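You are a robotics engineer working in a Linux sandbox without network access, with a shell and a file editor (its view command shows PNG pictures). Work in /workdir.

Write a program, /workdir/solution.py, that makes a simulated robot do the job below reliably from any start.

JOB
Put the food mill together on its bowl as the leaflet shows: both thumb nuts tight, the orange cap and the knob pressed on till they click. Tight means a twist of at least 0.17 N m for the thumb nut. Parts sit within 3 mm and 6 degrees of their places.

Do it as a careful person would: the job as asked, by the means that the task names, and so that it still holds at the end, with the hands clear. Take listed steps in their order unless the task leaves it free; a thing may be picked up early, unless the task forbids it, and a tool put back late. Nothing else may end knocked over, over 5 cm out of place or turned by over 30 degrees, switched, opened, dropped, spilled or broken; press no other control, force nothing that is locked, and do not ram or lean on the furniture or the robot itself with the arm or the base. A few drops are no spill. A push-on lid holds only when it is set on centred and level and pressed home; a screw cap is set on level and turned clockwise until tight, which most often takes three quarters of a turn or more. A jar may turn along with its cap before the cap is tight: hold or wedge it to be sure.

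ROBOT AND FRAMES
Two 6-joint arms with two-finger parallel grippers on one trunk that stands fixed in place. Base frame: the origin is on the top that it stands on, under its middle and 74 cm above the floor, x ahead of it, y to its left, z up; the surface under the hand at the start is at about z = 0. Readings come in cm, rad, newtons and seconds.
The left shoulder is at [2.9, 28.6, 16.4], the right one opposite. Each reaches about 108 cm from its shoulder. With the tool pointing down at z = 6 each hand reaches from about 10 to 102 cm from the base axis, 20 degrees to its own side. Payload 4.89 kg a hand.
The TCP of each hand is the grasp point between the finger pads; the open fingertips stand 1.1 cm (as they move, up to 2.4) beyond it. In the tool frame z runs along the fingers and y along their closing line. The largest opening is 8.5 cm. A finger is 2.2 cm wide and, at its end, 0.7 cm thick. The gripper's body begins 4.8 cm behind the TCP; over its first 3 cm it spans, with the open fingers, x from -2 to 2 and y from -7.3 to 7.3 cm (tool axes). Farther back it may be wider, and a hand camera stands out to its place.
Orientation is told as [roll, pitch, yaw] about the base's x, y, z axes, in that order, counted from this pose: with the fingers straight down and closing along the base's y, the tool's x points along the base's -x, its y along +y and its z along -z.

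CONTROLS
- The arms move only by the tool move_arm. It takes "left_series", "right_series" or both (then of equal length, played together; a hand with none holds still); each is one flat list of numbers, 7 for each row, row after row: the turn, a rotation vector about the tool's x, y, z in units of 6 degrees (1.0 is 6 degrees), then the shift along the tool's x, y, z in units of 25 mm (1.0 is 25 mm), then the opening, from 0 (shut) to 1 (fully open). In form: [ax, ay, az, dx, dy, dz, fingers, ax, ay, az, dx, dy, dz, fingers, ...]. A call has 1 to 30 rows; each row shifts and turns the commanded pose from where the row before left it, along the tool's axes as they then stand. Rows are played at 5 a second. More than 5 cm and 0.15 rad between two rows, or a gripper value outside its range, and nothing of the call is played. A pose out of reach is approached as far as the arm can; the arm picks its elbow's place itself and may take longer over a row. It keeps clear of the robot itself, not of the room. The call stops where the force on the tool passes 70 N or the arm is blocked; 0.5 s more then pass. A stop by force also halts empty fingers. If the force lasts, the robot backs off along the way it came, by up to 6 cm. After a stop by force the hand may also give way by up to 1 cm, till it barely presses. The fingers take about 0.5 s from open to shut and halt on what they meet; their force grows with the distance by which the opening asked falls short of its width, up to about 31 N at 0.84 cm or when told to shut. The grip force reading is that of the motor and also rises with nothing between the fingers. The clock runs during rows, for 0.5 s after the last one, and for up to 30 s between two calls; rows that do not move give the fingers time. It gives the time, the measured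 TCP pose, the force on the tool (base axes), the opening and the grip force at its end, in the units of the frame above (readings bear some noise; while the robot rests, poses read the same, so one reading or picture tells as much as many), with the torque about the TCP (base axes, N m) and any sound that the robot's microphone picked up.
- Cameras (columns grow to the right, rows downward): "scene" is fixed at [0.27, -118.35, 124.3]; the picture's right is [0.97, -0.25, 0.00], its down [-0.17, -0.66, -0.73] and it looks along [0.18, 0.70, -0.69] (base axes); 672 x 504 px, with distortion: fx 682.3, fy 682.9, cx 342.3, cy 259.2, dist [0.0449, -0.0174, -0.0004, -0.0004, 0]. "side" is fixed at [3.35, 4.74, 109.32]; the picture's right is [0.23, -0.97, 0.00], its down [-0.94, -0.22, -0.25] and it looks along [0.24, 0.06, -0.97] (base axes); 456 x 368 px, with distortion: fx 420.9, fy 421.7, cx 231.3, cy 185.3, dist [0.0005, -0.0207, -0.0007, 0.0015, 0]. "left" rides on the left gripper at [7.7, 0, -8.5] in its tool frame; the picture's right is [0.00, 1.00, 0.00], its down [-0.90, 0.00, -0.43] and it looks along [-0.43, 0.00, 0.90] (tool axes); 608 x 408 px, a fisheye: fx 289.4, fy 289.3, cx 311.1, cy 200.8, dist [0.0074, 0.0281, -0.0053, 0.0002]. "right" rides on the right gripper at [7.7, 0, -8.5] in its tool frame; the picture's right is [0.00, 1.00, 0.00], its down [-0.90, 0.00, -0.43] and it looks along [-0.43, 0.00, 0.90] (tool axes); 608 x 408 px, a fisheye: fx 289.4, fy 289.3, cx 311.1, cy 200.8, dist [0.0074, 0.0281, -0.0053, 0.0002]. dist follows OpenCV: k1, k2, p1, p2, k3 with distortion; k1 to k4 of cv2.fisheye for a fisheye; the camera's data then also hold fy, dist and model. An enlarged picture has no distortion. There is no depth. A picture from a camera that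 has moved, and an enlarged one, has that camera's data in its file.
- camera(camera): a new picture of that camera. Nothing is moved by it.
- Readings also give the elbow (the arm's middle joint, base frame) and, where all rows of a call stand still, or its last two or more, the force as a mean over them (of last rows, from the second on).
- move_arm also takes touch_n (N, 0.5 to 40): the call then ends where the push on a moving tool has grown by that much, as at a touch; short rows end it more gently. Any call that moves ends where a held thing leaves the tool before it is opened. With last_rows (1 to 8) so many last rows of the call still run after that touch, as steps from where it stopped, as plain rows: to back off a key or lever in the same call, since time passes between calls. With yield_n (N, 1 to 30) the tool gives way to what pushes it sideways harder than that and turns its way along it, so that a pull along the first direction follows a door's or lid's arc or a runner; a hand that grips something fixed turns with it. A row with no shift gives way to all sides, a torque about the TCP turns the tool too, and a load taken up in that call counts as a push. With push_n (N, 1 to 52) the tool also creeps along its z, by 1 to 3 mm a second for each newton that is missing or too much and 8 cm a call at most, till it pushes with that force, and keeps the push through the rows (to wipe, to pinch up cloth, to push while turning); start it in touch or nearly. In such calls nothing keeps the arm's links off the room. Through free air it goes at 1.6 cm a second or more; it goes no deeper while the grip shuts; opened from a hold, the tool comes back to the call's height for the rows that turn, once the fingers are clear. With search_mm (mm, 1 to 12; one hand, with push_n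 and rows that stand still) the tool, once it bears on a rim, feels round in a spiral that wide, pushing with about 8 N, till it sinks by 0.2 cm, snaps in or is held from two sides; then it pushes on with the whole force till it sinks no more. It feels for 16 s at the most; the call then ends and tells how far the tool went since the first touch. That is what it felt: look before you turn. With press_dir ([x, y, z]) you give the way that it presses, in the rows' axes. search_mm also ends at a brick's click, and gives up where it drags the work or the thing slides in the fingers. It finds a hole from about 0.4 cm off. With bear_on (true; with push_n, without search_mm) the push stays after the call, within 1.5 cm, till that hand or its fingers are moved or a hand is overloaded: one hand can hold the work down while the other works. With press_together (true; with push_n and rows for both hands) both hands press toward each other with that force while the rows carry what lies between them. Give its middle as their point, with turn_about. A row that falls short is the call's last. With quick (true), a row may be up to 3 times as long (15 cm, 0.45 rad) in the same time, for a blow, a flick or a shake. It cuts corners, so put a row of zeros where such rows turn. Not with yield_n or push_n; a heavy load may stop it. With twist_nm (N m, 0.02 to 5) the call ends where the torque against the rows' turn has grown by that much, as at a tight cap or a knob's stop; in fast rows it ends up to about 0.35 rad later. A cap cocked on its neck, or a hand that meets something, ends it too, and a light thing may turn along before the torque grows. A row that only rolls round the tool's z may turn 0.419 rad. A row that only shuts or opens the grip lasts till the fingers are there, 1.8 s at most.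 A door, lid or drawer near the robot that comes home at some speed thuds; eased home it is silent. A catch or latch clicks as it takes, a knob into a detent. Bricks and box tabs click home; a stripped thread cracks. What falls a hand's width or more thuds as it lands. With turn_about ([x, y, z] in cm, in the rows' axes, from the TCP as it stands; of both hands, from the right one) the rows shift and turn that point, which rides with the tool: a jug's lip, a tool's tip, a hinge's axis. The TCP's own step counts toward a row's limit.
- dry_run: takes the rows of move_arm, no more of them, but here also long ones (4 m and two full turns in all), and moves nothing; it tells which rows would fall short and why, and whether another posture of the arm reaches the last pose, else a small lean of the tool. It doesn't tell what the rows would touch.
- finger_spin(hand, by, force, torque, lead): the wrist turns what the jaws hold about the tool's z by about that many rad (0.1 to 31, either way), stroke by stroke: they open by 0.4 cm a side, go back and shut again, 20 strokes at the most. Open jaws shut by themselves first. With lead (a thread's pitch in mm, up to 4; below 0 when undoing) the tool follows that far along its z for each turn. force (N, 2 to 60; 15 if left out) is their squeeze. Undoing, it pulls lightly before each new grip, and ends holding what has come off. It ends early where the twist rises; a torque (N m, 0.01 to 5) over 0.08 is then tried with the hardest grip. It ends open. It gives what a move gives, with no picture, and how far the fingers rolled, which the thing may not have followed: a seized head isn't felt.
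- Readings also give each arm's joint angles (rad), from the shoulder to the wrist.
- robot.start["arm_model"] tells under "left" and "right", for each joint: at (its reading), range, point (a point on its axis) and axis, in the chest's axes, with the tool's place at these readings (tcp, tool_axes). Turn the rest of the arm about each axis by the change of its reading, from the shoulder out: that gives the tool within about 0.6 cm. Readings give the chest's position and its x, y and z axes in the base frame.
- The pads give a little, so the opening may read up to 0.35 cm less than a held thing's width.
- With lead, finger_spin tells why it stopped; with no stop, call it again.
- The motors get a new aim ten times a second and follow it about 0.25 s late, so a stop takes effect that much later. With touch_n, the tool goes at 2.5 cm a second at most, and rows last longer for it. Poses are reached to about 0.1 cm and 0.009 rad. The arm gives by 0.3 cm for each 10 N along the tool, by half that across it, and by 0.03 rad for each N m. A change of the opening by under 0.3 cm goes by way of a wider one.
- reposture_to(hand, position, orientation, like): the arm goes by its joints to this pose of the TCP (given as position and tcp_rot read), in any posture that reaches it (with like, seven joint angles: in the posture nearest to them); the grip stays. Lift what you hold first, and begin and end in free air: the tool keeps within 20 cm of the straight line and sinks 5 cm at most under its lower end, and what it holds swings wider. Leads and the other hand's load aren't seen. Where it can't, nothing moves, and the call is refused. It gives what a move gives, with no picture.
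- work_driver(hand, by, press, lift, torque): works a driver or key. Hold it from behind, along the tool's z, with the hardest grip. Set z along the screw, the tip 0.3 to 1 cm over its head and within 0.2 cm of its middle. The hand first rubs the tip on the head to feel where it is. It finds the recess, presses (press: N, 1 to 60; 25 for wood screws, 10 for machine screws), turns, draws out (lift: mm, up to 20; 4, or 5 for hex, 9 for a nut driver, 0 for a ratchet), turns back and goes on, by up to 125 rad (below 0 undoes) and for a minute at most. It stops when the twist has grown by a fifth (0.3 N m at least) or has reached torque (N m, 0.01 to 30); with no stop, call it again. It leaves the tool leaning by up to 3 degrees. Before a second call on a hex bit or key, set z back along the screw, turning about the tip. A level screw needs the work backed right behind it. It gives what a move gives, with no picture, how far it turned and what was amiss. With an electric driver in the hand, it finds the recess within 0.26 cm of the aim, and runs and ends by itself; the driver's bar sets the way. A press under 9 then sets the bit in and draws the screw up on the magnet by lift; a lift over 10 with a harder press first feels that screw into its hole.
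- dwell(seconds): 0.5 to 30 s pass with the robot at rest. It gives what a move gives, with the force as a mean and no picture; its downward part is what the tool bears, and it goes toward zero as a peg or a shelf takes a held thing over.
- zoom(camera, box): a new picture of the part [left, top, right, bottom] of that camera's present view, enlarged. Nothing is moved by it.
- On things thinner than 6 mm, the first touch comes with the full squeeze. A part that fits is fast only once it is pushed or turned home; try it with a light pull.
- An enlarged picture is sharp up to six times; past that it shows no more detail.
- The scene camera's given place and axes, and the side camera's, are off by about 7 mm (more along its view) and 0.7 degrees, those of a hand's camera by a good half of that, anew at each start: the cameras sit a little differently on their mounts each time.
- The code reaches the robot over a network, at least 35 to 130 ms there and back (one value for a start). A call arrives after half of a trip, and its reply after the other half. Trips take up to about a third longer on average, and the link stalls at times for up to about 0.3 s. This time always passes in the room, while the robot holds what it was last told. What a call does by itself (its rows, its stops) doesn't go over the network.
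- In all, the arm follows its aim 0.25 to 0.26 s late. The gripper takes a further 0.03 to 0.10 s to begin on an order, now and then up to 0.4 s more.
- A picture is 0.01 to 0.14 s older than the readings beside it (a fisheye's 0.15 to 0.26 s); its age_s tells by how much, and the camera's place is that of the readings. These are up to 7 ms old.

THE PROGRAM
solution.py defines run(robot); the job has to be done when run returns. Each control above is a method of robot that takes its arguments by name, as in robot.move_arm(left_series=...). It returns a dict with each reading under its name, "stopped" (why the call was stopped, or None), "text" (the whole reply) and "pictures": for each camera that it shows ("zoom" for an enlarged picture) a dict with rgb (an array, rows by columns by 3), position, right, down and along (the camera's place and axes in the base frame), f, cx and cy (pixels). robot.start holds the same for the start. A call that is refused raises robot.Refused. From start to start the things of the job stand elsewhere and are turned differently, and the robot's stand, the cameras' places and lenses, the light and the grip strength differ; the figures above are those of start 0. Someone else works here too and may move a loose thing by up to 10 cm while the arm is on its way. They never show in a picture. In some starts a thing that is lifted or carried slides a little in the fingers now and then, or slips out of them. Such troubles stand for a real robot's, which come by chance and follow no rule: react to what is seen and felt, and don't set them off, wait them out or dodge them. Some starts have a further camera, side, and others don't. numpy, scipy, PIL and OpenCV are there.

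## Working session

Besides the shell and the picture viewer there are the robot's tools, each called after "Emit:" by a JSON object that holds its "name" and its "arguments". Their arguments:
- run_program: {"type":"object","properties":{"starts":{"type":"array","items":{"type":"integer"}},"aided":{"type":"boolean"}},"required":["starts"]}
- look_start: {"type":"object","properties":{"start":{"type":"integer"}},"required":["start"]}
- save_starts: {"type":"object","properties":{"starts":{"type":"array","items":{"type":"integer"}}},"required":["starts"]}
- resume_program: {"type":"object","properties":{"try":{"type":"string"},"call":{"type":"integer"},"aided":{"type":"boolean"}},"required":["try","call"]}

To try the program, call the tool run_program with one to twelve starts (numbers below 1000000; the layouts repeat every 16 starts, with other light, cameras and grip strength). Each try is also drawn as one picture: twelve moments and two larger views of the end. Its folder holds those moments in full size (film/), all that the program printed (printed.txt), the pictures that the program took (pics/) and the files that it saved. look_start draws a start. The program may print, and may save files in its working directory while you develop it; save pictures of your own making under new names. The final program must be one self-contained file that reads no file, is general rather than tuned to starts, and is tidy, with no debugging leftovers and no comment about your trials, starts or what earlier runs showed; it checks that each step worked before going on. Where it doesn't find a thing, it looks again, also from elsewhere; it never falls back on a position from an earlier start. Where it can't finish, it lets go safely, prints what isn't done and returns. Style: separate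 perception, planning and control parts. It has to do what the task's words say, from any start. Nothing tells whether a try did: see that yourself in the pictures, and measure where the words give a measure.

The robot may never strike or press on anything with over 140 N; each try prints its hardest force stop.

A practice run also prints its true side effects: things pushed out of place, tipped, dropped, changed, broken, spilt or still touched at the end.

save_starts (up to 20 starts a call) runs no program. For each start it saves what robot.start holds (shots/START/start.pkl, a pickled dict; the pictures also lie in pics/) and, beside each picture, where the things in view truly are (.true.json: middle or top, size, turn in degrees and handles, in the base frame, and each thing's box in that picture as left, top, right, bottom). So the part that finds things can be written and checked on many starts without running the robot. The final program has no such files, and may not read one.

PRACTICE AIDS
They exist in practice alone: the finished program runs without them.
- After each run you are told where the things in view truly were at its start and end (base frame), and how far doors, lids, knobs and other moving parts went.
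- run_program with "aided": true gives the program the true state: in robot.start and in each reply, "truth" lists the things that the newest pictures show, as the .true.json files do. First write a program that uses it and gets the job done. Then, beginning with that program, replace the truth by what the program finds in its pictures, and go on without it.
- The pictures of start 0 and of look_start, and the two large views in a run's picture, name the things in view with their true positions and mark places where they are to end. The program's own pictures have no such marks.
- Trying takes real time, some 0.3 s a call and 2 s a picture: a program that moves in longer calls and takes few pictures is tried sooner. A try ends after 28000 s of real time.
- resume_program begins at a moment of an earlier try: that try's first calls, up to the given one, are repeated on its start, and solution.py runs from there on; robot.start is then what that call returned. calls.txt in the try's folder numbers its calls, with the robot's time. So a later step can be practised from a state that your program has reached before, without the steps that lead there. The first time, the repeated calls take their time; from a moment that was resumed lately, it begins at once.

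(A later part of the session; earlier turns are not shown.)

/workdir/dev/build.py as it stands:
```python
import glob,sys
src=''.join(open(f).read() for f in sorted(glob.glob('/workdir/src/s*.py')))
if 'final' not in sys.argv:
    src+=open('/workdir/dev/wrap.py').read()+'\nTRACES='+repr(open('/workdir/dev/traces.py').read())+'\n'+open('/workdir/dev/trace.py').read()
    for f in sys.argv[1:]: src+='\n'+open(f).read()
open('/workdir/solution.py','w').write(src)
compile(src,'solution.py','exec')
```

```bash
cd /workdir; cat dev/wrap.py; cat dev/trace.py; cat dev/traces.py; cat dev/sum.sh; python3 dev/build.py; grep -c drop solution.py
```

```text
# ---- development wrapper ----
import pickle, time, traceback, resource
np.set_printoptions(precision=3, suppress=True, linewidth=170)
def show(T): return '['+' '.join('%.2f'%x for x in T[:3,3])+'] lean(%.1f %.1f) yaw %.1f'%(*np.degrees(T[:2,2]),np.degrees(yaw_of(T)))
def err(T): return 'd[%.3f %.3f %.3f] r[%.2f %.2f %.2f]'%(*T[:3,3],*np.degrees(turn_vector(T)))
def pack(r):
    r=dict(r)
    if r.get('pictures'):
        r['pictures']={k:dict(p,rgb=None) for k,p in r['pictures'].items()}
    return r
class Recorder:
    def __init__(s,robot):
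        s._r=robot; s.start=robot.start; s.Refused=robot.Refused; s.log=[('start',{},pack(robot.start))]; s.last=robot.start; s.truth={}; s.note(robot.start); s.pics=0
    def note(s,r):
        for n in {t['name'] for t in r.get('truth',[]) or []}: s.truth[n]=[t for t in r['truth'] if t['name']==n]
    def __getattr__(s,name):
        def call(**k):
            r=getattr(s._r,name)(**k); s.log.append((name,k,pack(r))); s.note(r)
            if 'time' in r: s.last=r
            if r.get('pictures'): s.pics+=1
            if r.get('heard'): say('HEARD',r['heard'])
            if r.get('stopped') and not any(w in r['stopped'] for w in ('as much as was asked','twist')): say('STOPPED',name,r['stopped'])
            return r
        return call
_run=run
def run(robot):
    global REC
    REC=rec=Recorder(robot); t=time.process_time(); w=time.time()
    try: _run(rec)
    except Exception: print(traceback.format_exc()[-900:])
    finally:
        pickle.dump(rec.log,open('log.pkl','wb')); print('calls',len(rec.log),'pics',rec.pics,'cpu %.0f'%(time.process_time()-t),'wall %.0f'%(time.time()-w),'MB',resource.getrusage(0).ru_maxrss//1024)

# ---- tracing ----
NAMES={'puree bowl':BOWL,'mill hopper':HOPPER,'sieve disc':SIEVE,'mill paddle':PADDLE,'spacer sleeve':SLEEVE,'bridge bar':BRIDGE,'thumb nut':NUT,'mill crank':CRANK,'shaft cap':CAP,'crank knob':KNOB,'hopper tray':LARGE_TRAY,'crank tray':SMALL_TRAY}
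TRACE=open('trace.txt','w')
def say(*a):
    print('#%d t%.0f'%(len(REC.log)-1,REC.last['time']),*a,file=TRACE,flush=True)
def vs_truth(part,frame):
    if frame is None: return 'None'
    ts=[t for n,p in NAMES.items() if p is part for t in REC.truth.get(n,[])]
    m=apply(frame,part.mesh.middle)
    if not ts: return show(frame)
    t=min(ts,key=lambda t:np.linalg.norm(np.array(t['centre'])-m))
    return show(frame)+' err[%.2f %.2f %.2f] dyaw %.1f tilt %.1f'%(*(m-t['centre']),np.degrees(wrap(yaw_of(frame)-np.radians(t['yaw']),part.period or 1e-9)),t['tilt'])
def brief(x):
    if isinstance(x,Hand): return x.side
    if isinstance(x,Thing): return x.part.name
    if isinstance(x,Part): return x.name
    if isinstance(x,np.ndarray) and x.shape==(4,4): return show(x)
    if isinstance(x,(float,np.floating)): return '%.2f'%x
    if isinstance(x,(bool,np.bool_,int,str,type(None))): return str(x)[:60]
    if isinstance(x,tuple): return '('+' '.join(map(brief,x))+')'
    return '.'
def traced(cls,name,after=None,enter=False):
    raw=cls.__dict__.get(name)
    if raw is None: return
    static=isinstance(raw,staticmethod); f=raw.__func__ if static else raw
    def g(*a,**k):
        head=name+'('+','.join(brief(x) for x in (a if static else a[1:]))+')'
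        if enter: say('>',head)
        try: r=f(*a,**k)
        except Trouble as e:
            say('!',head,e); raise
        say(head,'->',brief(r),after(*a,**k) if after else '')
        return r
    setattr(cls,name,staticmethod(g) if static else g)
def thing_state(t): return '%s %s sc%.2f'%(t.part.name,vs_truth(t.part,t.pose),t.score)
def load_state(h): return 'w%.2f held %s'%(h.width,vs_truth(h.held.part,h.pose@h.held_at)) if h.held else 'w%.2f'%h.width
exec(TRACES)
_print=print
def print(*a,**k):
    if 'file' in k or str(a[0]).startswith(('calls','Not done','The mill','Traceback')) or 'Error' in str(a[0]): _print(*a,**k)
    if 'file' not in k: say('PRINT',*a)
def F(h): return 'F%s'%np.round(REC.last[h.side+'_wrist_force'],1)
traced(Bench,'calibrate',lambda b,h,v:err(inverse(CAMERA_MOUNT)@h.optics.mount)+' '+thing_state(b.bowl))
traced(Bench,'take_stock',lambda b,*a:'room %.1f %.1f %.1f\n    '%(b.room.back,b.room.left,b.room.right)+'\n    '.join(thing_state(t) for t in b.things+b.trays),True)
traced(Bench,'locate',lambda b,h,t:thing_state(t))
traced(Bench,'glance',lambda b,h,p,**k:thing_state(b.hopper))
traced(Bench,'refit',lambda b,t,*a,**k:t.part.name+' was '+vs_truth(t.part,t.pose))
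traced(Bench,'follow_trays',lambda b,*a:' | '.join(vs_truth(t.part,t.pose).split('yaw',1)[-1] for t in b.trays))
traced(Bench,'follow_crank',lambda b,*a:thing_state(b.crank))
traced(Bench,'inspect',lambda b,h,*ts:' | '.join(thing_state(t) for t in {b.hopper,*ts}))
traced(Handling,'pick',lambda s,h,t,*a:load_state(h),True)
traced(Handling,'watch_load',lambda h:load_state(h))
traced(Handling,'set_down',None,True)
traced(Job,'choose_layout',lambda j:'%s %.0f'%(j.holder.side,np.degrees(j.mill_yaw)))
traced(Job,'put_on',None,True)
traced(Job,'hold_handle',lambda j:'w%.2f %s %s'%(j.holder.width,F(j.holder),thing_state(j.bench.hopper)))
traced(Job,'line_up',lambda j,h,g:load_state(h))
traced(Job,'insert',lambda j,h,g:load_state(h))
traced(Job,'thread_takes')
traced(Job,'press_on',None,True)
traced(Job,'return_to')
traced(Job,'free_hands',None,True)
traced(Job,'check',lambda j,h,*ts:' | '.join(err(inverse(t.host.pose@t.seat)@t.pose) for t in ts))
traced(Hand,'feel_down',lambda h,*a,**k:'z%.2f %s '%(h.pose[2,3],F(h))+(show(h.pose@h.held_at) if h.held else '')+' '+' '.join(h.sounds))
traced(Hand,'press',lambda h,*a,**k:'z%.2f %s '%(h.pose[2,3],F(h))+' '.join(h.sounds))
traced(Hand,'spin',lambda h,*a,**k:'z%.2f %s'%(h.pose[2,3],REC.last.get('fingers rolled')))
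# usage: sum.sh <run prefix>; troubles and retries of each start
for d in $(ls -d /workdir/runs/${1}* | sort -V); do echo "== $(basename $d) $(tail -1 $d/printed.txt) feel_downs $(grep -c feel_down $d/trace.txt) stock $(grep -c '> take_stock' $d/trace.txt) setdowns $(grep -c '> set_down' $d/trace.txt) $(grep -o 'choose_layout() -> None.*' $d/trace.txt | cut -c25- | tr '\n' ' ')"; grep -E 'PRINT|pop' $d/trace.txt | grep -v 'PRINT calls' | cut -c1-${W:-160} | head -${N:-8}; done
0
```

Emit:
{"name": "run_program", "arguments": {"starts": [64,65,66,67,68,69,70,71,72,73,74,75]}}

```text
start 64: the program ran to its end; ended at 833 s after 481 calls; force stops 0; side effects: none; picture: runs/034_start64/film.png
truly, at the start (base frame, cm): puree bowl middle [27.5, 8.9, 3.5], turned 100.0 degrees; mill hopper middle [42.8, 44.4, 4.6], turned 131.0 degrees; sieve disc middle [35.6, 24.8, 1.7], turned -90.0 degrees; mill paddle middle [12.3, -10.9, 4.7], turned 161.0 degrees; spacer sleeve middle [25.8, -35.4, 1.8], turned -9.0 degrees; bridge bar middle [35.0, -18.0, 1.6], turned -90.0 degrees; mill crank middle [42.7, 1.8, 1.2], turned -59.0 degrees; thumb nut middle [50.6, -18.3, 0.8], turned 64.0 degrees; thumb nut middle [44.4, 12.8, 0.8], turned -160.0 degrees; shaft cap middle [30.6, -34.2, 0.8], turned 89.0 degrees; crank knob middle [26.9, -2.2, 1.7], turned 168.0 degrees; food mill leaflet middle [62.5, 7.4, 13.3], turned -91.0 degrees; hopper tray middle [39.6, 33.7, 0.6], turned -90.0 degrees; crank tray middle [38.0, -18.0, 1.2], turned -90.0 degrees
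truly, at the end (base frame, cm): puree bowl middle [27.5, 9.0, 3.5], turned 100.0 degrees; mill hopper middle [28.1, 12.3, 9.4], turned 169.0 degrees; sieve disc middle [27.4, 8.9, 6.9], turned -129.0 degrees; mill paddle middle [28.6, 8.7, 10.6], turned 169.0 degrees; spacer sleeve middle [27.4, 9.0, 10.4], turned 55.0 degrees; bridge bar middle [27.5, 8.9, 12.5], turned 169.0 degrees; mill crank middle [42.7, 1.8, 1.2], turned -59.0 degrees; thumb nut middle [50.6, -18.3, 0.8], turned 64.0 degrees; thumb nut middle [28.6, 16.7, 0.8], turned 84.0 degrees; shaft cap middle [30.6, -34.2, 0.8], turned 89.0 degrees; crank knob middle [26.9, -2.2, 1.7], turned 168.0 degrees; hopper tray middle [39.6, 33.7, 0.6], turned -90.0 degrees; crank tray middle [38.0, -18.0, 1.2], turned -90.0 degrees; folded yellow baby t-shirt middle [27.0, -65.5, 3.0], turned -89.0 degrees; folded yellow baby t-shirt middle [27.8, -65.2, 1.0], turned -91.0 degrees
Not done: thumb nut, thumb nut, crank, orange cap, knob.
calls 482 pics 149 cpu 214 wall 1322 MB 351

start 65: the program ran to its end; ended at 1091 s after 522 calls; force stops 0; side effects: none; picture: runs/034_start65/film.png
truly, at the start (base frame, cm): puree bowl middle [22.8, 7.1, 3.5], turned -18.0 degrees; mill hopper middle [37.1, 39.5, 4.6], turned -95.0 degrees; sieve disc middle [32.4, 25.9, 1.7], turned -95.0 degrees; mill paddle middle [46.0, -32.5, 5.1], turned 11.0 degrees; spacer sleeve middle [40.4, -24.1, 2.2], turned -68.0 degrees; bridge bar middle [35.0, -23.0, 1.6], turned -90.0 degrees; mill crank middle [42.7, 4.0, 1.2], turned 179.0 degrees; thumb nut middle [20.5, -24.6, 0.8], turned 101.0 degrees; thumb nut middle [22.8, -10.4, 0.8], turned 26.0 degrees; shaft cap middle [47.3, -9.4, 0.8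], turned -148.0 degrees; crank knob middle [19.5, -32.5, 1.7], turned -109.0 degrees; food mill leaflet middle [61.9, 1.5, 13.3], turned -92.0 degrees; crank tray middle [38.0, -23.0, 1.2], turned -90.0 degrees; hopper tray middle [37.1, 34.3, 0.6], turned -95.0 degrees
truly, at the end (base frame, cm): puree bowl middle [23.0, 7.0, 3.5], turned -17.0 degrees; mill hopper middle [24.2, 10.2, 9.4], turned 161.0 degrees; sieve disc middle [23.3, 6.9, 6.9], turned -144.0 degrees; mill paddle middle [24.4, 6.5, 10.6], turned 159.0 degrees; spacer sleeve middle [23.2, 7.0, 10.4], turned -14.0 degrees; bridge bar middle [23.2, 7.0, 12.5], turned 161.0 degrees; mill crank middle [21.0, 7.8, 14.1], turned 159.0 degrees; thumb nut middle [30.4, 4.5, 13.6], turned 89.0 degrees; thumb nut middle [15.9, 9.5, 13.6], turned 34.0 degrees; shaft cap middle [23.2, 7.0, 15.2], turned -137.0 degrees; crank knob middle [18.8, 8.6, 15.6], turned -82.0 degrees; hopper tray middle [37.1, 34.3, 0.6], turned -95.0 degrees; crank tray middle [38.0, -23.0, 1.2], turned -90.0 degrees; folded yellow baby t-shirt middle [27.0, -70.5, 3.0], turned -89.0 degrees; folded yellow baby t-shirt middle [27.8, -70.2, 1.0], turned -91.0 degrees
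The mill is assembled.
calls 523 pics 144 cpu 100 wall 1943 MB 351

start 66: the program ran to its end; ended at 1087 s after 522 calls; force stops 0; side effects: none; picture: runs/034_start66/film.png
truly, at the start (base frame, cm): puree bowl middle [30.5, 14.9, 3.5], turned -179.0 degrees; mill hopper middle [43.3, 51.5, 4.6], turned 159.0 degrees; sieve disc middle [35.6, 32.4, 1.7], turned -89.0 degrees; mill paddle middle [44.5, 1.1, 4.9], turned 95.0 degrees; spacer sleeve middle [41.5, -9.0, 2.2], turned -119.0 degrees; bridge bar middle [35.0, -13.0, 1.6], turned -90.0 degrees; mill crank middle [15.5, -0.5, 1.2], turned 171.0 degrees; thumb nut middle [45.9, 14.6, 0.8], turned 2.0 degrees; thumb nut middle [23.4, -3.5, 0.8], turned 180.0 degrees; shaft cap middle [25.5, -20.8, 0.8], turned 180.0 degrees; crank knob middle [50.3, -19.1, 1.7], turned -99.0 degrees; crank tray middle [38.0, -13.0, 1.2], turned -90.0 degrees; food mill leaflet middle [62.2, 7.8, 13.3], turned -90.0 degrees; hopper tray middle [39.5, 41.3, 0.6], turned -89.0 degrees
truly, at the end (base frame, cm): puree bowl middle [30.7, 14.9, 3.5], turned -179.0 degrees; mill hopper middle [29.6, 11.6, 9.4], turned -19.0 degrees; sieve disc middle [30.6, 14.9, 6.9], turned -122.0 degrees; mill paddle middle [29.6, 15.1, 10.6], turned -10.0 degrees; spacer sleeve middle [30.7, 14.9, 10.4], turned -109.0 degrees; bridge bar middle [30.8, 14.9, 12.5], turned -18.0 degrees; mill crank middle [33.1, 14.6, 14.1], turned -9.0 degrees; thumb nut middle [38.0, 12.4, 13.6], turned -92.0 degrees; thumb nut middle [23.4, 17.3, 13.6], turned 94.0 degrees; shaft cap middle [30.8, 14.9, 15.1], turned -122.0 degrees; crank knob middle [35.4, 14.2, 15.6], turned -58.0 degrees; hopper tray middle [39.5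, 41.3, 0.6], turned -89.0 degrees; folded yellow baby t-shirt middle [27.0, -60.5, 3.0], turned -89.0 degrees; folded yellow baby t-shirt middle [27.8, -60.2, 1.0], turned -91.0 degrees; crank tray middle [38.0, -13.0, 1.2], turned -90.0 degrees; yellow baby t-shirt middle [6.2, -62.8, 3.1]
The mill is assembled.
calls 523 pics 144 cpu 155 wall 2099 MB 352

start 67: the program ran to its end; ended at 1159 s after 538 calls; force stops 0; side effects: none; picture: runs/034_start67/film.png
truly, at the start (base frame, cm): puree bowl middle [27.5, 8.0, 3.5], turned -18.0 degrees; mill hopper middle [38.4, 44.4, 4.6], turned -95.0 degrees; sieve disc middle [33.5, 30.8, 1.7], turned -95.0 degrees; mill paddle middle [42.8, 7.5, 4.7], turned -51.0 degrees; spacer sleeve middle [43.9, -26.8, 2.2], turned -76.0 degrees; bridge bar middle [35.0, -18.0, 1.6], turned -90.0 degrees; mill crank middle [50.0, -20.0, 1.7], turned 5.0 degrees; thumb nut middle [12.7, -12.9, 0.8], turned -19.0 degrees; thumb nut middle [40.0, -9.3, 1.2], turned -119.0 degrees; shaft cap middle [47.3, -34.7, 0.8], turned -160.0 degrees; crank knob middle [22.7, -14.6, 1.7], turned -10.0 degrees; crank tray middle [38.0, -18.0, 1.2], turned -90.0 degrees; food mill leaflet middle [62.5, 7.4, 13.3], turned -91.0 degrees; hopper tray middle [38.3, 39.2, 0.6], turned -95.0 degrees
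truly, at the end (base frame, cm): puree bowl middle [27.6, 8.0, 3.5], turned -18.0 degrees; mill hopper middle [28.7, 11.1, 9.4], turned 160.0 degrees; sieve disc middle [27.7, 7.8, 6.9], turned -162.0 degrees; mill paddle middle [28.8, 7.4, 10.6], turned 159.0 degrees; spacer sleeve middle [27.7, 7.9, 10.4], turned -20.0 degrees; bridge bar middle [27.7, 7.9, 12.5], turned 161.0 degrees; mill crank middle [25.5, 8.7, 14.1], turned 158.0 degrees; thumb nut middle [34.8, 5.3, 13.6], turned -68.0 degrees; thumb nut middle [20.3, 10.5, 13.6], turned -95.0 degrees; shaft cap middle [27.7, 7.8, 15.2], turned -89.0 degrees; crank knob middle [23.3, 9.6, 15.6], turned 16.0 degrees; hopper tray middle [38.3, 39.2, 0.6], turned -95.0 degrees; crank tray middle [38.0, -18.0, 1.2], turned -90.0 degrees; folded yellow baby t-shirt middle [27.0, -65.5, 3.0], turned -89.0 degrees; folded yellow baby t-shirt middle [27.8, -65.2, 1.0], turned -91.0 degrees
The mill is assembled.
calls 539 pics 156 cpu 146 wall 2068 MB 351

start 68: the program ran to its end; ended at 1136 s after 534 calls; force stops 0; side effects: none; picture: runs/034_start68/film.png
truly, at the start (base frame, cm): puree bowl middle [22.7, 10.1, 3.5], turned -87.0 degrees; mill hopper middle [37.8, 48.0, 4.6], turned -98.0 degrees; sieve disc middle [32.2, 34.6, 1.7], turned -98.0 degrees; mill paddle middle [17.3, -4.8, 4.7], turned -131.0 degrees; spacer sleeve middle [57.9, -13.0, 1.8], turned -19.0 degrees; bridge bar middle [35.0, -13.0, 1.6], turned -90.0 degrees; mill crank middle [21.5, -20.2, 1.2], turned 76.0 degrees; thumb nut middle [38.4, 18.6, 0.8], turned -91.0 degrees; thumb nut middle [28.6, 22.4, 0.8], turned 151.0 degrees; shaft cap middle [32.7, 8.8, 0.8], turned -154.0 degrees; crank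 knob middle [44.4, 10.3, 1.7], turned 40.0 degrees; food mill leaflet middle [62.7, 14.0, 13.3], turned -88.0 degrees; hopper tray middle [37.4, 42.8, 0.6], turned -98.0 degrees; crank tray middle [38.0, -13.0, 1.2], turned -90.0 degrees
truly, at the end (base frame, cm): puree bowl middle [22.5, 10.1, 3.5], turned -86.0 degrees; mill hopper middle [23.1, 6.8, 9.4], turned 12.0 degrees; sieve disc middle [22.3, 10.1, 6.9], turned -146.0 degrees; mill paddle middle [21.2, 9.9, 10.6], turned 12.0 degrees; spacer sleeve middle [22.3, 10.1, 10.4], turned 22.0 degrees; bridge bar middle [22.4, 10.1, 12.5], turned 12.0 degrees; mill crank middle [24.7, 10.6, 14.1], turned 12.0 degrees; thumb nut middle [29.9, 11.7, 13.6], turned -143.0 degrees; thumb nut middle [14.8, 8.6, 13.6], turned 147.0 degrees; shaft cap middle [22.4, 10.1, 15.2], turned 158.0 degrees; crank knob middle [27.0, 11.1, 15.6], turned 40.0 degrees; hopper tray middle [37.4, 42.8, 0.6], turned -98.0 degrees; folded yellow baby t-shirt middle [27.0, -60.5, 3.0], turned -89.0 degrees; folded yellow baby t-shirt middle [27.8, -60.2, 1.0], turned -91.0 degrees; crank tray middle [38.0, -13.0, 1.2], turned -90.0 degrees; yellow baby t-shirt middle [6.2, -62.8, 3.1]
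The mill is assembled.
calls 535 pics 142 cpu 129 wall 2067 MB 351

start 69: the program ran to its end; ended at 1075 s after 501 calls; force stops 0; side effects: none; picture: runs/034_start69/film.png
truly, at the start (base frame, cm): puree bowl middle [22.4, 6.4, 3.5], turned 47.0 degrees; mill hopper middle [37.8, 41.7, 4.6], turned -90.0 degrees; sieve disc middle [34.4, 27.7, 1.7], turned -90.0 degrees; mill paddle middle [42.1, -32.1, 4.7], turned -166.0 degrees; spacer sleeve middle [43.7, -9.1, 2.2], turned 15.0 degrees; bridge bar middle [35.0, -18.0, 1.6], turned -90.0 degrees; mill crank middle [42.5, 13.5, 1.2], turned 157.0 degrees; thumb nut middle [21.0, -10.1, 0.8], turned 154.0 degrees; thumb nut middle [40.8, -14.1, 1.2], turned -28.0 degrees; shaft cap middle [22.7, -27.8, 0.8], turned -17.0 degrees; crank knob middle [30.7, -35.2, 1.7], turned -82.0 degrees; food mill leaflet middle [62.7, 7.0, 13.3], turned -91.0 degrees; hopper tray middle [38.3, 36.5, 0.6], turned -90.0 degrees; crank tray middle [38.0, -18.0, 1.2], turned -90.0 degrees
truly, at the end (base frame, cm): puree bowl middle [22.5, 6.4, 3.5], turned 46.0 degrees; mill hopper middle [23.6, 9.6, 9.4], turned 160.0 degrees; sieve disc middle [22.4, 6.3, 6.9], turned -141.0 degrees; mill paddle middle [23.5, 5.8, 10.6], turned 157.0 degrees; spacer sleeve middle [22.5, 6.3, 10.4], turned 38.0 degrees; bridge bar middle [22.4, 6.4, 12.5], turned 159.0 degrees; mill crank middle [20.3, 7.2, 14.1], turned 157.0 degrees; thumb nut middle [29.6, 3.7, 13.6], turned 140.0 degrees; thumb nut middle [15.2, 9.1, 13.6], turned -6.0 degrees; shaft cap middle [22.4, 6.3, 15.2], turned 37.0 degrees; crank knob middle [18.1, 8.1, 15.6], turned 3.0 degrees; hopper tray middle [38.3, 36.5, 0.6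], turned -90.0 degrees; crank tray middle [38.0, -18.0, 1.2], turned -90.0 degrees; folded yellow baby t-shirt middle [27.0, -65.5, 3.0], turned -89.0 degrees; folded yellow baby t-shirt middle [27.8, -65.2, 1.0], turned -91.0 degrees
The mill is assembled.
calls 502 pics 141 cpu 101 wall 1932 MB 351

start 70: the program ran to its end; ended at 1224 s after 598 calls; force stops 0; side effects: none; picture: runs/034_start70/film.png
truly, at the start (base frame, cm): puree bowl middle [37.8, 5.6, 3.5], turned -121.0 degrees; mill hopper middle [38.5, 38.1, 4.6], turned -90.0 degrees; sieve disc middle [34.8, 24.1, 1.7], turned -90.0 degrees; mill paddle middle [18.8, -22.6, 4.7], turned 143.0 degrees; spacer sleeve middle [40.0, -20.4, 2.2], turned 62.0 degrees; bridge bar middle [35.0, -23.0, 1.6], turned -90.0 degrees; mill crank middle [57.5, -25.8, 1.2], turned 174.0 degrees; thumb nut middle [25.9, 8.0, 0.8], turned -58.0 degrees; thumb nut middle [30.2, -7.5, 0.8], turned 39.0 degrees; shaft cap middle [36.3, -37.1, 0.8], turned 140.0 degrees; crank knob middle [30.9, -40.3, 1.7], turned 57.0 degrees; food mill leaflet middle [62.2, 6.7, 13.3], turned -89.0 degrees; crank tray middle [38.0, -23.0, 1.2], turned -90.0 degrees; hopper tray middle [38.8, 32.9, 0.6], turned -90.0 degrees
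truly, at the end (base frame, cm): puree bowl middle [37.9, 5.6, 3.5], turned -121.0 degrees; mill hopper middle [39.2, 8.6, 9.4], turned 157.0 degrees; sieve disc middle [37.9, 5.5, 6.9], turned -113.0 degrees; mill paddle middle [39.0, 5.0, 10.6], turned 155.0 degrees; spacer sleeve middle [37.9, 5.5, 10.4], turned 82.0 degrees; bridge bar middle [37.9, 5.5, 12.5], turned 157.0 degrees; mill crank middle [35.8, 6.5, 14.1], turned 153.0 degrees; thumb nut middle [30.8, 8.5, 13.6], turned -76.0 degrees; thumb nut middle [45.0, 2.5, 13.6], turned -36.0 degrees; shaft cap middle [37.9, 5.5, 15.1], turned -94.0 degrees; crank knob middle [33.7, 7.6, 15.7], turned 123.0 degrees; hopper tray middle [38.8, 32.9, 0.6], turned -90.0 degrees; crank tray middle [38.0, -23.0, 1.2], turned -90.0 degrees; folded yellow baby t-shirt middle [27.0, -70.5, 3.0], turned -89.0 degrees; folded yellow baby t-shirt middle [27.8, -70.2, 1.0], turned -91.0 degrees
The mill is assembled.
calls 599 pics 155 cpu 121 wall 2088 MB 352

start 71: the program ran to its end; ended at 1093 s after 543 calls; force stops 0; side effects: none; picture: runs/034_start71/film.png
truly, at the start (base frame, cm): puree bowl middle [27.0, 4.3, 3.5], turned -131.0 degrees; mill hopper middle [35.5, 42.7, 4.6], turned 154.0 degrees; sieve disc middle [33.8, 23.0, 1.7], turned -85.0 degrees; mill paddle middle [42.5, -16.3, 5.1], turned -90.0 degrees; spacer sleeve middle [51.9, -24.7, 1.8], turned 16.0 degrees; bridge bar middle [35.0, -23.0, 1.6], turned -90.0 degrees; mill crank middle [29.4, -40.4, 1.2], turned -32.0 degrees; thumb nut middle [19.7, -19.6, 0.8], turned 85.0 degrees; thumb nut middle [21.8, -9.4, 0.8], turned -140.0 degrees; shaft cap middle [23.5, -20.1, 0.8], turned -3.0 degrees; crank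 knob middle [40.1, -4.2, 1.7], turned 157.0 degrees; food mill leaflet middle [62.5, 2.1, 13.3], turned -91.0 degrees; crank tray middle [38.0, -23.0, 1.2], turned -90.0 degrees; hopper tray middle [37.0, 32.1, 0.6], turned -85.0 degrees
truly, at the end (base frame, cm): puree bowl middle [26.9, 4.3, 3.5], turned -132.0 degrees; mill hopper middle [26.9, 7.6, 9.4], turned 179.0 degrees; sieve disc middle [26.8, 4.1, 6.9], turned -117.0 degrees; mill paddle middle [28.0, 4.1, 10.6], turned -180.0 degrees; spacer sleeve middle [26.8, 4.1, 10.4], turned 60.0 degrees; bridge bar middle [26.8, 4.1, 12.5], turned 179.0 degrees; mill crank middle [24.4, 4.1, 14.1], turned -180.0 degrees; thumb nut middle [19.1, 4.4, 13.6], turned 73.0 degrees; thumb nut middle [34.5, 4.0, 13.6], turned -161.0 degrees; shaft cap middle [26.8, 4.1, 15.2], turned 11.0 degrees; crank knob middle [22.1, 4.1, 15.7], turned 157.0 degrees; hopper tray middle [37.0, 32.1, 0.6], turned -85.0 degrees; crank tray middle [38.0, -23.0, 1.2], turned -90.0 degrees; folded yellow baby t-shirt middle [27.0, -70.5, 3.0], turned -89.0 degrees; folded yellow baby t-shirt middle [27.8, -70.2, 1.0], turned -91.0 degrees
The mill is assembled.
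calls 544 pics 158 cpu 105 wall 1958 MB 351

start 72: the program ran to its end; ended at 1578 s after 754 calls; force stops 0; side effects: none; picture: runs/034_start72/film.png
truly, at the start (base frame, cm): puree bowl middle [28.7, 13.7, 3.5], turned 146.0 degrees; mill hopper middle [33.3, 46.2, 4.6], turned -93.0 degrees; sieve disc middle [28.8, 32.5, 1.7], turned -93.0 degrees; mill paddle middle [41.7, -7.5, 5.1], turned 177.0 degrees; spacer sleeve middle [42.4, 6.4, 1.8], turned 47.0 degrees; bridge bar middle [30.0, -13.0, 1.6], turned -90.0 degrees; mill crank middle [16.7, -1.1, 1.2], turned -55.0 degrees; thumb nut middle [15.8, -13.1, 0.8], turned 127.0 degrees; thumb nut middle [45.3, -17.0, 0.8], turned -124.0 degrees; shaft cap middle [39.6, -19.7, 1.2], turned -58.0 degrees; crank knob middle [41.4, 14.5, 1.7], turned 135.0 degrees; food mill leaflet middle [57.6, 10.9, 13.3], turned -90.0 degrees; crank tray middle [33.0, -13.0, 1.2], turned -90.0 degrees; hopper tray middle [33.4, 41.0, 0.6], turned -93.0 degrees
truly, at the end (base frame, cm): puree bowl middle [28.7, 13.9, 3.5], turned 147.0 degrees; mill hopper middle [29.3, 10.5, 9.4], turned 9.0 degrees; sieve disc middle [28.6, 14.0, 6.9], turned -144.0 degrees; mill paddle middle [27.5, 13.8, 10.6], turned 9.0 degrees; spacer sleeve middle [28.6, 13.9, 10.4], turned 42.0 degrees; bridge bar middle [28.7, 13.9, 12.5], turned 9.0 degrees; mill crank middle [31.0, 14.3, 14.1], turned 9.0 degrees; thumb nut middle [21.1, 12.7, 13.6], turned -133.0 degrees; thumb nut middle [36.3, 15.1, 13.6], turned -152.0 degrees; shaft cap middle [28.7, 14.0, 15.2], turned -19.0 degrees; crank knob middle [33.3, 14.7, 15.6], turned -81.0 degrees; hopper tray middle [33.4, 41.0, 0.6], turned -93.0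 degrees; folded yellow baby t-shirt middle [22.0, -60.5, 3.0], turned -89.0 degrees; folded yellow baby t-shirt middle [22.8, -60.2, 1.0], turned -91.0 degrees; crank tray middle [33.0, -13.0, 1.2], turned -90.0 degrees
The mill is assembled.
calls 755 pics 195 cpu 260 wall 2454 MB 352

start 73: the program ran to its end; ended at 1366 s after 637 calls; force stops 0; side effects: none; picture: runs/034_start73/film.png
truly, at the start (base frame, cm): puree bowl middle [26.2, 9.6, 3.5], turned -165.0 degrees; mill hopper middle [26.6, 39.1, 4.6], turned -90.0 degrees; sieve disc middle [23.1, 25.1, 1.7], turned -90.0 degrees; mill paddle middle [14.4, -16.4, 4.8], turned 166.0 degrees; spacer sleeve middle [27.5, -2.2, 1.8], turned 0.0 degrees; bridge bar middle [25.0, -18.0, 1.6], turned -90.0 degrees; mill crank middle [28.1, -35.4, 1.2], turned -173.0 degrees; thumb nut middle [33.7, -18.2, 1.2], turned 24.0 degrees; thumb nut middle [16.5, -1.7, 0.8], turned 58.0 degrees; shaft cap middle [34.3, -23.9, 1.2], turned 54.0 degrees; crank knob middle [15.3, -28.1, 1.7], turned 169.0 degrees; food mill leaflet middle [52.4, 3.1, 13.3], turned -88.0 degrees; crank tray middle [28.0, -18.0, 1.2], turned -90.0 degrees; hopper tray middle [27.0, 33.9, 0.6], turned -90.0 degrees
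truly, at the end (base frame, cm): puree bowl middle [26.3, 9.6, 3.5], turned -165.0 degrees; mill hopper middle [27.7, 6.6, 9.4], turned 23.0 degrees; sieve disc middle [26.2, 9.7, 6.9], turned -52.0 degrees; mill paddle middle [25.2, 9.3, 10.6], turned 21.0 degrees; spacer sleeve middle [26.3, 9.8, 10.4], turned 7.0 degrees; bridge bar middle [26.4, 9.8, 12.5], turned 23.0 degrees; mill crank middle [28.6, 10.7, 14.1], turned 21.0 degrees; thumb nut middle [33.4, 12.8, 13.6], turned 64.0 degrees; thumb nut middle [19.2, 6.7, 13.6], turned 45.0 degrees; shaft cap middle [26.4, 9.8, 15.2], turned 78.0 degrees; crank knob middle [30.8, 11.5, 15.5], turned 60.0 degrees; hopper tray middle [27.0, 33.9, 0.6], turned -90.0 degrees; crank tray middle [28.0, -18.0, 1.2], turned -90.0 degrees; folded yellow baby t-shirt middle [17.0, -65.5, 3.0], turned -89.0 degrees; folded yellow baby t-shirt middle [17.8, -65.2, 1.0], turned -91.0 degrees
The mill is assembled.
calls 638 pics 172 cpu 161 wall 2260 MB 351

start 74: the program ran to its end; ended at 1141 s after 582 calls; force stops 0; side effects: none; picture: runs/034_start74/film.png
truly, at the start (base frame, cm): puree bowl middle [23.7, 8.4, 3.5], turned -129.0 degrees; mill hopper middle [38.3, 40.1, 4.6], turned -88.0 degrees; sieve disc middle [35.2, 26.0, 1.7], turned -88.0 degrees; mill paddle middle [45.7, 1.8, 4.7], turned -173.0 degrees; spacer sleeve middle [48.4, 12.2, 1.8], turned -37.0 degrees; bridge bar middle [35.0, -18.0, 1.6], turned -90.0 degrees; mill crank middle [19.0, -24.0, 1.2], turned -118.0 degrees; thumb nut middle [25.8, -14.8, 0.8], turned -19.0 degrees; thumb nut middle [24.5, -3.1, 0.8], turned -9.0 degrees; shaft cap middle [45.4, -8.4, 1.2], turned -38.0 degrees; crank knob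 middle [20.5, -30.5, 1.7], turned 175.0 degrees; food mill leaflet middle [62.9, 15.2, 13.3], turned -90.0 degrees; hopper tray middle [38.9, 35.0, 0.6], turned -88.0 degrees; crank tray middle [38.0, -18.0, 1.2], turned -90.0 degrees
truly, at the end (base frame, cm): puree bowl middle [23.8, 8.4, 3.5], turned -129.0 degrees; mill hopper middle [24.9, 11.5, 9.4], turned 160.0 degrees; sieve disc middle [23.8, 8.3, 6.9], turned -122.0 degrees; mill paddle middle [24.9, 7.9, 10.6], turned 159.0 degrees; spacer sleeve middle [23.8, 8.3, 10.4], turned -59.0 degrees; bridge bar middle [23.8, 8.3, 12.5], turned 160.0 degrees; mill crank middle [21.6, 9.2, 14.1], turned 159.0 degrees; thumb nut middle [31.0, 5.7, 13.6], turned 11.0 degrees; thumb nut middle [16.5, 10.9, 13.6], turned 26.0 degrees; shaft cap middle [23.9, 8.3, 15.2], turned -60.0 degrees; crank knob middle [19.4, 10.0, 15.6], turned 170.0 degrees; hopper tray middle [38.9, 35.0, 0.6], turned -88.0 degrees; crank tray middle [38.0, -18.0, 1.2], turned -90.0 degrees; folded yellow baby t-shirt middle [27.0, -65.5, 3.0], turned -89.0 degrees; folded yellow baby t-shirt middle [27.8, -65.2, 1.0], turned -91.0 degrees
The mill is assembled.
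calls 583 pics 167 cpu 106 wall 2002 MB 351

start 75: the program ran to its end; ended at 1158 s after 567 calls; force stops 0; side effects: none; picture: runs/034_start75/film.png
truly, at the start (base frame, cm): puree bowl middle [24.5, 3.1, 3.5], turned -81.0 degrees; mill hopper middle [36.4, 39.5, 4.6], turned 165.0 degrees; sieve disc middle [30.6, 18.6, 1.7], turned -88.0 degrees; mill paddle middle [37.5, -16.3, 5.1], turned -90.0 degrees; spacer sleeve middle [29.5, -7.0, 1.8], turned -116.0 degrees; bridge bar middle [30.0, -23.0, 1.6], turned -90.0 degrees; mill crank middle [43.2, -40.3, 1.2], turned -75.0 degrees; thumb nut middle [38.9, 3.9, 0.8], turned 49.0 degrees; thumb nut middle [15.2, -16.6, 0.8], turned -43.0 degrees; shaft cap middle [20.6, -16.2, 0.8], turned 176.0 degrees; crank knob middle [37.7, -28.1, 2.1], turned 95.0 degrees; food mill leaflet middle [57.9, 1.5, 13.3], turned -90.0 degrees; crank tray middle [33.0, -23.0, 1.2], turned -90.0 degrees; hopper tray middle [34.3, 27.5, 0.6], turned -88.0 degrees
truly, at the end (base frame, cm): puree bowl middle [24.7, 3.0, 3.5], turned -81.0 degrees; mill hopper middle [25.4, 6.4, 9.4], turned 171.0 degrees; sieve disc middle [24.9, 2.9, 6.9], turned -113.0 degrees; mill paddle middle [26.0, 2.8, 10.6], turned 172.0 degrees; spacer sleeve middle [24.9, 2.9, 10.4], turned -128.0 degrees; bridge bar middle [24.8, 2.9, 12.5], turned 170.0 degrees; mill crank middle [22.5, 3.3, 14.1], turned 172.0 degrees; thumb nut middle [32.4, 1.7, 13.6], turned 2.0 degrees; thumb nut middle [17.2, 4.2, 13.6], turned -32.0 degrees; shaft cap middle [24.9, 2.9, 15.1], turned -133.0 degrees; crank knob middle [20.3, 3.6, 15.7], turned 148.0 degrees; hopper tray middle [34.3, 27.5, 0.6], turned -88.0 degrees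; crank tray middle [32.9, -23.0, 1.2], turned -90.0 degrees; folded yellow baby t-shirt middle [22.0, -70.5, 3.0], turned -89.0 degrees; folded yellow baby t-shirt middle [22.8, -70.2, 1.0], turned -91.0 degrees
The mill is assembled.
calls 568 pics 161 cpu 133 wall 2119 MB 352
```

```bash
cd /workdir; N=14 W=170 bash dev/sum.sh 034
```

```text
== 034_start64 calls 482 pics 149 cpu 214 wall 1322 MB 351 feel_downs 7 stock 7 setdowns 0 left 170 
#283 t495 PRINT thumb nut: the thumb nut slipped out of the fingers
#320 t570 PRINT thumb nut: there is no room to look from
#352 t621 PRINT thumb nut: there is no room to look from
#385 t674 PRINT thumb nut: there is no room to look from
#418 t732 PRINT thumb nut: there is no room to look from
#450 t784 PRINT thumb nut: there is no room to look from
#481 t833 PRINT thumb nut: there is no room to look from
#481 t833 PRINT Stopped: gave up on the thumb nut.
#481 t833 PRINT Not done: thumb nut, thumb nut, crank, orange cap, knob.
== 034_start65 calls 523 pics 144 cpu 100 wall 1943 MB 351 feel_downs 14 stock 1 setdowns 1 left 160 
#522 t1091 PRINT The mill is assembled.
== 034_start66 calls 523 pics 144 cpu 155 wall 2099 MB 352 feel_downs 14 stock 1 setdowns 0 right -20 
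#522 t1087 PRINT The mill is assembled.
== 034_start67 calls 539 pics 156 cpu 146 wall 2068 MB 351 feel_downs 12 stock 2 setdowns 0 left 160 
#106 t204 PRINT sieve disc: the sieve disc is no longer where it was
#538 t1159 PRINT The mill is assembled.
== 034_start68 calls 535 pics 142 cpu 129 wall 2067 MB 351 feel_downs 15 stock 1 setdowns 1 right 10 
#534 t1136 PRINT The mill is assembled.
== 034_start69 calls 502 pics 141 cpu 101 wall 1932 MB 351 feel_downs 13 stock 1 setdowns 0 left 160 
#501 t1075 PRINT The mill is assembled.
== 034_start70 calls 599 pics 155 cpu 121 wall 2088 MB 352 feel_downs 23 stock 1 setdowns 1 left 160 
#598 t1224 PRINT The mill is assembled.
== 034_start71 calls 544 pics 158 cpu 105 wall 1958 MB 351 feel_downs 13 stock 2 setdowns 0 left 180 
#322 t643 PRINT thumb nut: the fingers did not close on the thumb nut
#543 t1093 PRINT The mill is assembled.
== 034_start72 calls 755 pics 195 cpu 260 wall 2454 MB 352 feel_downs 30 stock 4 setdowns 3 right 0 right 10 
#146 t268 PRINT hopper: it does not go down to its seat
#390 t706 PRINT thumb nut: the thumb nut is no longer where it was
#504 t1049 PRINT thumb nut: the thumb nut is no longer where it was
#754 t1578 PRINT The mill is assembled.
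== 034_start73 calls 638 pics 172 cpu 161 wall 2260 MB 351 feel_downs 20 stock 2 setdowns 3 right 20 
#108 t219 PRINT sieve disc: the sieve disc is no longer where it was
#637 t1366 PRINT The mill is assembled.
== 034_start74 calls 583 pics 167 cpu 106 wall 2002 MB 351 feel_downs 16 stock 2 setdowns 2 left 160 
#446 t968 PRINT crank: the crank does not sit in its place
#582 t1141 PRINT The mill is assembled.
== 034_start75 calls 568 pics 161 cpu 133 wall 2119 MB 352 feel_downs 18 stock 2 setdowns 0 left 170 
#423 t974 PRINT crank: the crank does not sit in its place
#567 t1158 PRINT The mill is assembled.
```

View /workdir/runs/034_start64/film.png

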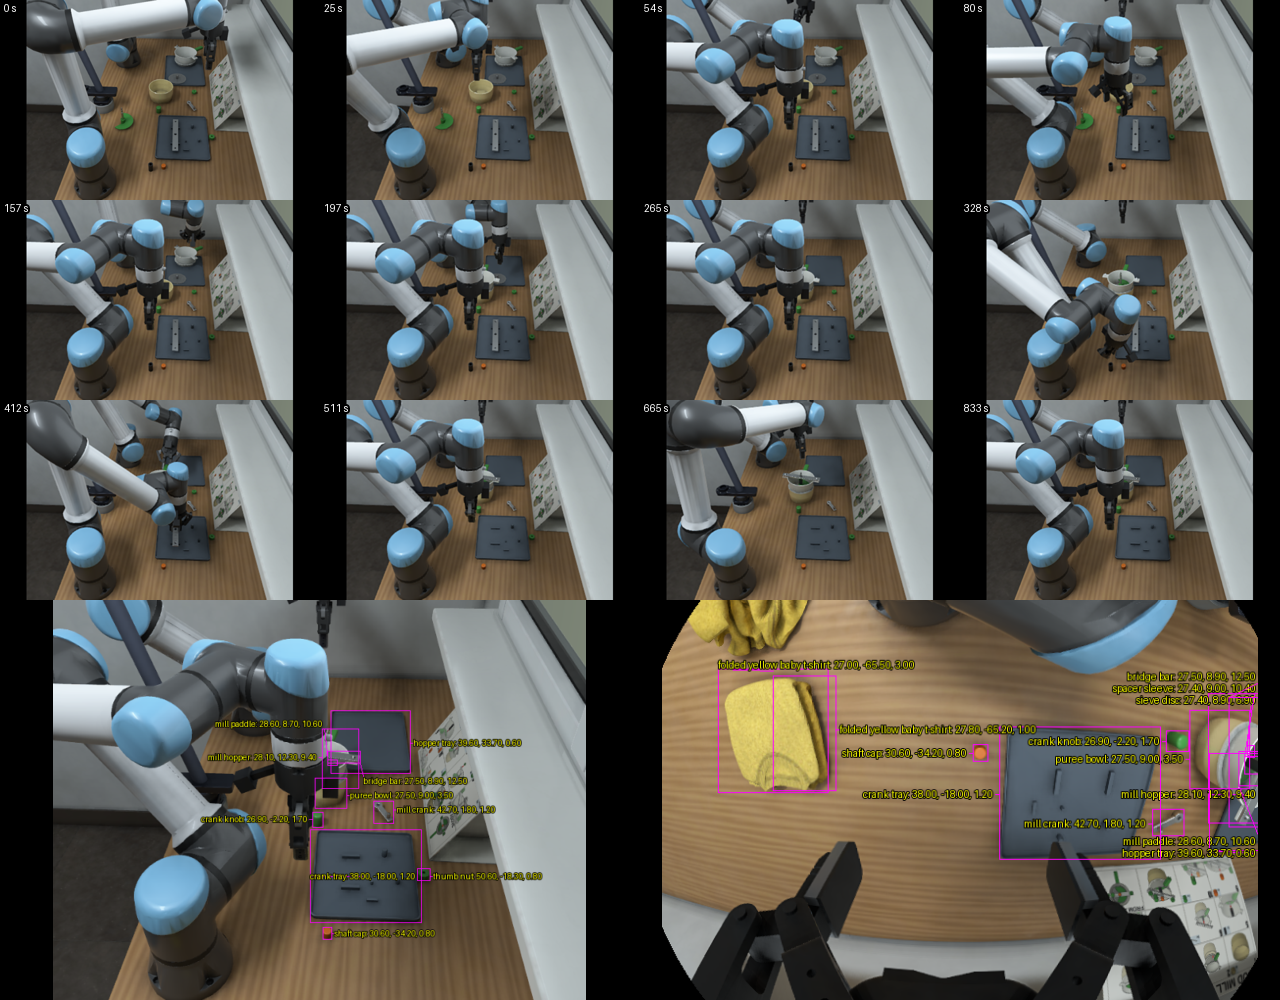

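```bash
cd /workdir; awk -F'[# ]' '$2>=255 && $2<=352 || /^    /' runs/034_start64/trace.txt | cut -c1-210 | tail -n +14 | head -70
```

```text
#260 t448 inspect(right,bridge bar) -> . bridge bar [27.56 8.97 12.13] lean(-0.3 -0.9) yaw -10.4 sc0.86 | hopper [27.48 9.00 5.20] lean(0.0 0.0) yaw 169.2 sc0.69
#260 t448 check(right,bridge bar) -> None d[-0.093 0.011 -0.070] r[-0.23 -1.45 -179.59]
#260 t448 put_on(bridge bar) -> None 
#260 t448 > put_on(thumb nut)
#263 t454 follow_trays(right,thumb nut) -> None  90.4 |  -89.7
#266 t461 locate(right,thumb nut) -> . thumb nut [44.38 12.82 -0.01] lean(0.0 0.0) yaw -2.2 sc0.60
#266 t461 > pick(right,thumb nut,[-0.00 -0.00 2.69] lean(0.0 0.0) yaw -105.0,.)
#276 t479 watch_load(right) -> True w2.40 held [44.62 12.79 3.02] lean(-0.3 -0.0) yaw -1.7
#276 t479 pick(right,thumb nut,[-0.00 -0.00 2.69] lean(0.0 0.0) yaw -105.0,.) -> None w2.40 held [44.62 12.79 3.02] lean(-0.3 -0.0) yaw -1.7
#279 t485 refit(hopper,.,0.05) -> ([27.46 9.00 5.20] lean(0.0 0.0) yaw 169.0 0.75) hopper was [27.48 9.00 5.20] lean(0.0 0.0) yaw 169.2
#279 t485 glance(left,(0 -6 6)) -> True hopper [27.46 9.00 5.20] lean(0.0 0.0) yaw 169.0 sc0.69
#282 t490 hold_handle() -> None w2.19 F[-0.1  0.9  0.6] hopper [27.46 9.00 5.20] lean(0.0 0.0) yaw 168.8 sc0.69
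#283 t495 STOPPED move_arm stopped in row 10 (right hand): the held thing left the tool; the commanded pose is now the measured one
#283 t495 ! line_up(right,[19.91 10.44 12.80] lean(0.0 0.0) yaw -10.8) the thumb nut slipped out of the fingers
#283 t495 ! put_on(thumb nut) the thumb nut slipped out of the fingers
#283 t495 PRINT thumb nut: the thumb nut slipped out of the fingers
#283 t495 > free_hands()
#287 t508 free_hands() -> None 
#312 t531 > take_stock(.)
#312 t531 take_stock(.) -> None room 74.0 72.5 -46.0
    bowl [27.46 9.00 0.00] lean(0.0 0.0) yaw 0.0 sc0.71
    hopper [27.46 9.00 5.20] lean(0.0 0.0) yaw 168.8 sc0.69
    sieve disc [27.22 8.96 5.77] lean(2.0 1.6) yaw -41.1 sc0.71
    paddle [27.43 8.93 5.85] lean(-0.0 -0.1) yaw 168.9 sc0.83
    sleeve [27.33 9.01 8.60] lean(0.1 -0.0) yaw 64.1 sc0.79
    bridge bar [27.55 8.97 12.13] lean(-0.3 -0.9) yaw -10.8 sc0.86
    thumb nut [28.51 16.62 0.11] lean(-0.2 0.4) yaw 0.1 sc0.78
    thumb nut [50.67 -18.17 -0.10] lean(-0.1 -0.0) yaw -5.2 sc0.76
    crank [41.41 4.02 0.18] lean(-2.5 -8.2) yaw -57.9 sc0.66
    orange cap [30.71 -34.21 0.06] lean(-0.3 0.4) yaw 0.0 sc0.88
    knob [26.94 -2.19 0.05] lean(-1.2 -0.6) yaw -0.0 sc0.84
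    large tray [39.55 33.62 0.11] lean(-0.4 0.2) yaw 90.2 sc0.63
    small tray [37.92 -17.94 -0.04] lean(-0.4 -0.2) yaw -89.6 sc0.64
#318 t560 inspect(right) -> . hopper [27.51 8.97 5.20] lean(0.0 0.0) yaw 169.2 sc0.72
#318 t560 > put_on(thumb nut)
#320 t570 ! locate(left,thumb nut) there is no room to look from
#320 t570 ! put_on(thumb nut) there is no room to look from
#320 t570 PRINT thumb nut: there is no room to look from
#320 t570 > free_hands()
#321 t572 free_hands() -> None 
#345 t593 > take_stock(.)
#345 t593 take_stock(.) -> None room 74.0 72.5 -46.0
    bowl [27.51 8.97 0.00] lean(0.0 0.0) yaw 0.0 sc0.71
    hopper [27.51 8.97 5.20] lean(0.0 0.0) yaw 169.2 sc0.72
    sieve disc [27.27 8.93 5.77] lean(1.9 1.6) yaw -40.7 sc0.71
    paddle [27.48 8.89 5.85] lean(-0.0 -0.1) yaw 169.3 sc0.83
    sleeve [27.38 8.98 8.60] lean(0.1 -0.0) yaw 64.6 sc0.79
    bridge bar [27.60 8.94 12.13] lean(-0.3 -0.9) yaw -10.4 sc0.86
    thumb nut [28.52 16.63 0.14] lean(-0.3 0.3) yaw 0.2 sc0.81
    thumb nut [50.65 -18.20 -0.06] lean(-0.1 0.0) yaw 3.8 sc0.74
    crank [41.40 4.00 0.19] lean(-1.9 -8.8) yaw -57.8 sc0.67
    orange cap [30.71 -34.22 0.08] lean(-0.3 0.3) yaw 0.0 sc0.88
    knob [26.94 -2.20 -0.00] lean(-1.2 -0.5) yaw -0.0 sc0.86
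    large tray [39.56 33.63 0.09] lean(-0.3 0.3) yaw 90.2 sc0.64
    small tray [37.91 -17.96 -0.02] lean(-0.4 -0.1) yaw -89.7 sc0.65
#351 t616 inspect(right) -> . hopper [27.46 8.98 5.20] lean(0.0 0.0) yaw 169.0 sc0.68
#351 t616 > put_on(thumb nut)
#352 t621 ! locate(left,thumb nut) there is no room to look from
#352 t621 ! put_on(thumb nut) there is no room to look from
#352 t621 PRINT thumb nut: there is no room to look from
#352 t621 > free_hands()
    bowl [27.46 8.98 0.00] lean(0.0 0.0) yaw 0.0 sc0.71
    hopper [27.46 8.98 5.20] lean(0.0 0.0) yaw 169.0 sc0.68
    sieve disc [27.21 8.94 5.77] lean(2.0 1.6) yaw -40.9 sc0.71
    paddle [27.43 8.90 5.85] lean(-0.0 -0.1) yaw 169.1 sc0.83
    sleeve [27.32 8.99 8.60] lean(0.1 -0.0) yaw 64.4 sc0.79
    bridge bar [27.54 8.95 12.13] lean(-0.3 -0.9) yaw -10.6 sc0.86
    thumb nut [28.40 16.85 0.52] lean(-0.2 0.2) yaw 2.0 sc0.83
    thumb nut [50.69 -18.20 -0.11] lean(-0.1 0.0) yaw -5.3 sc0.76
    crank [41.39 4.01 0.21] lean(-1.6 -8.8) yaw -57.9 sc0.67
```

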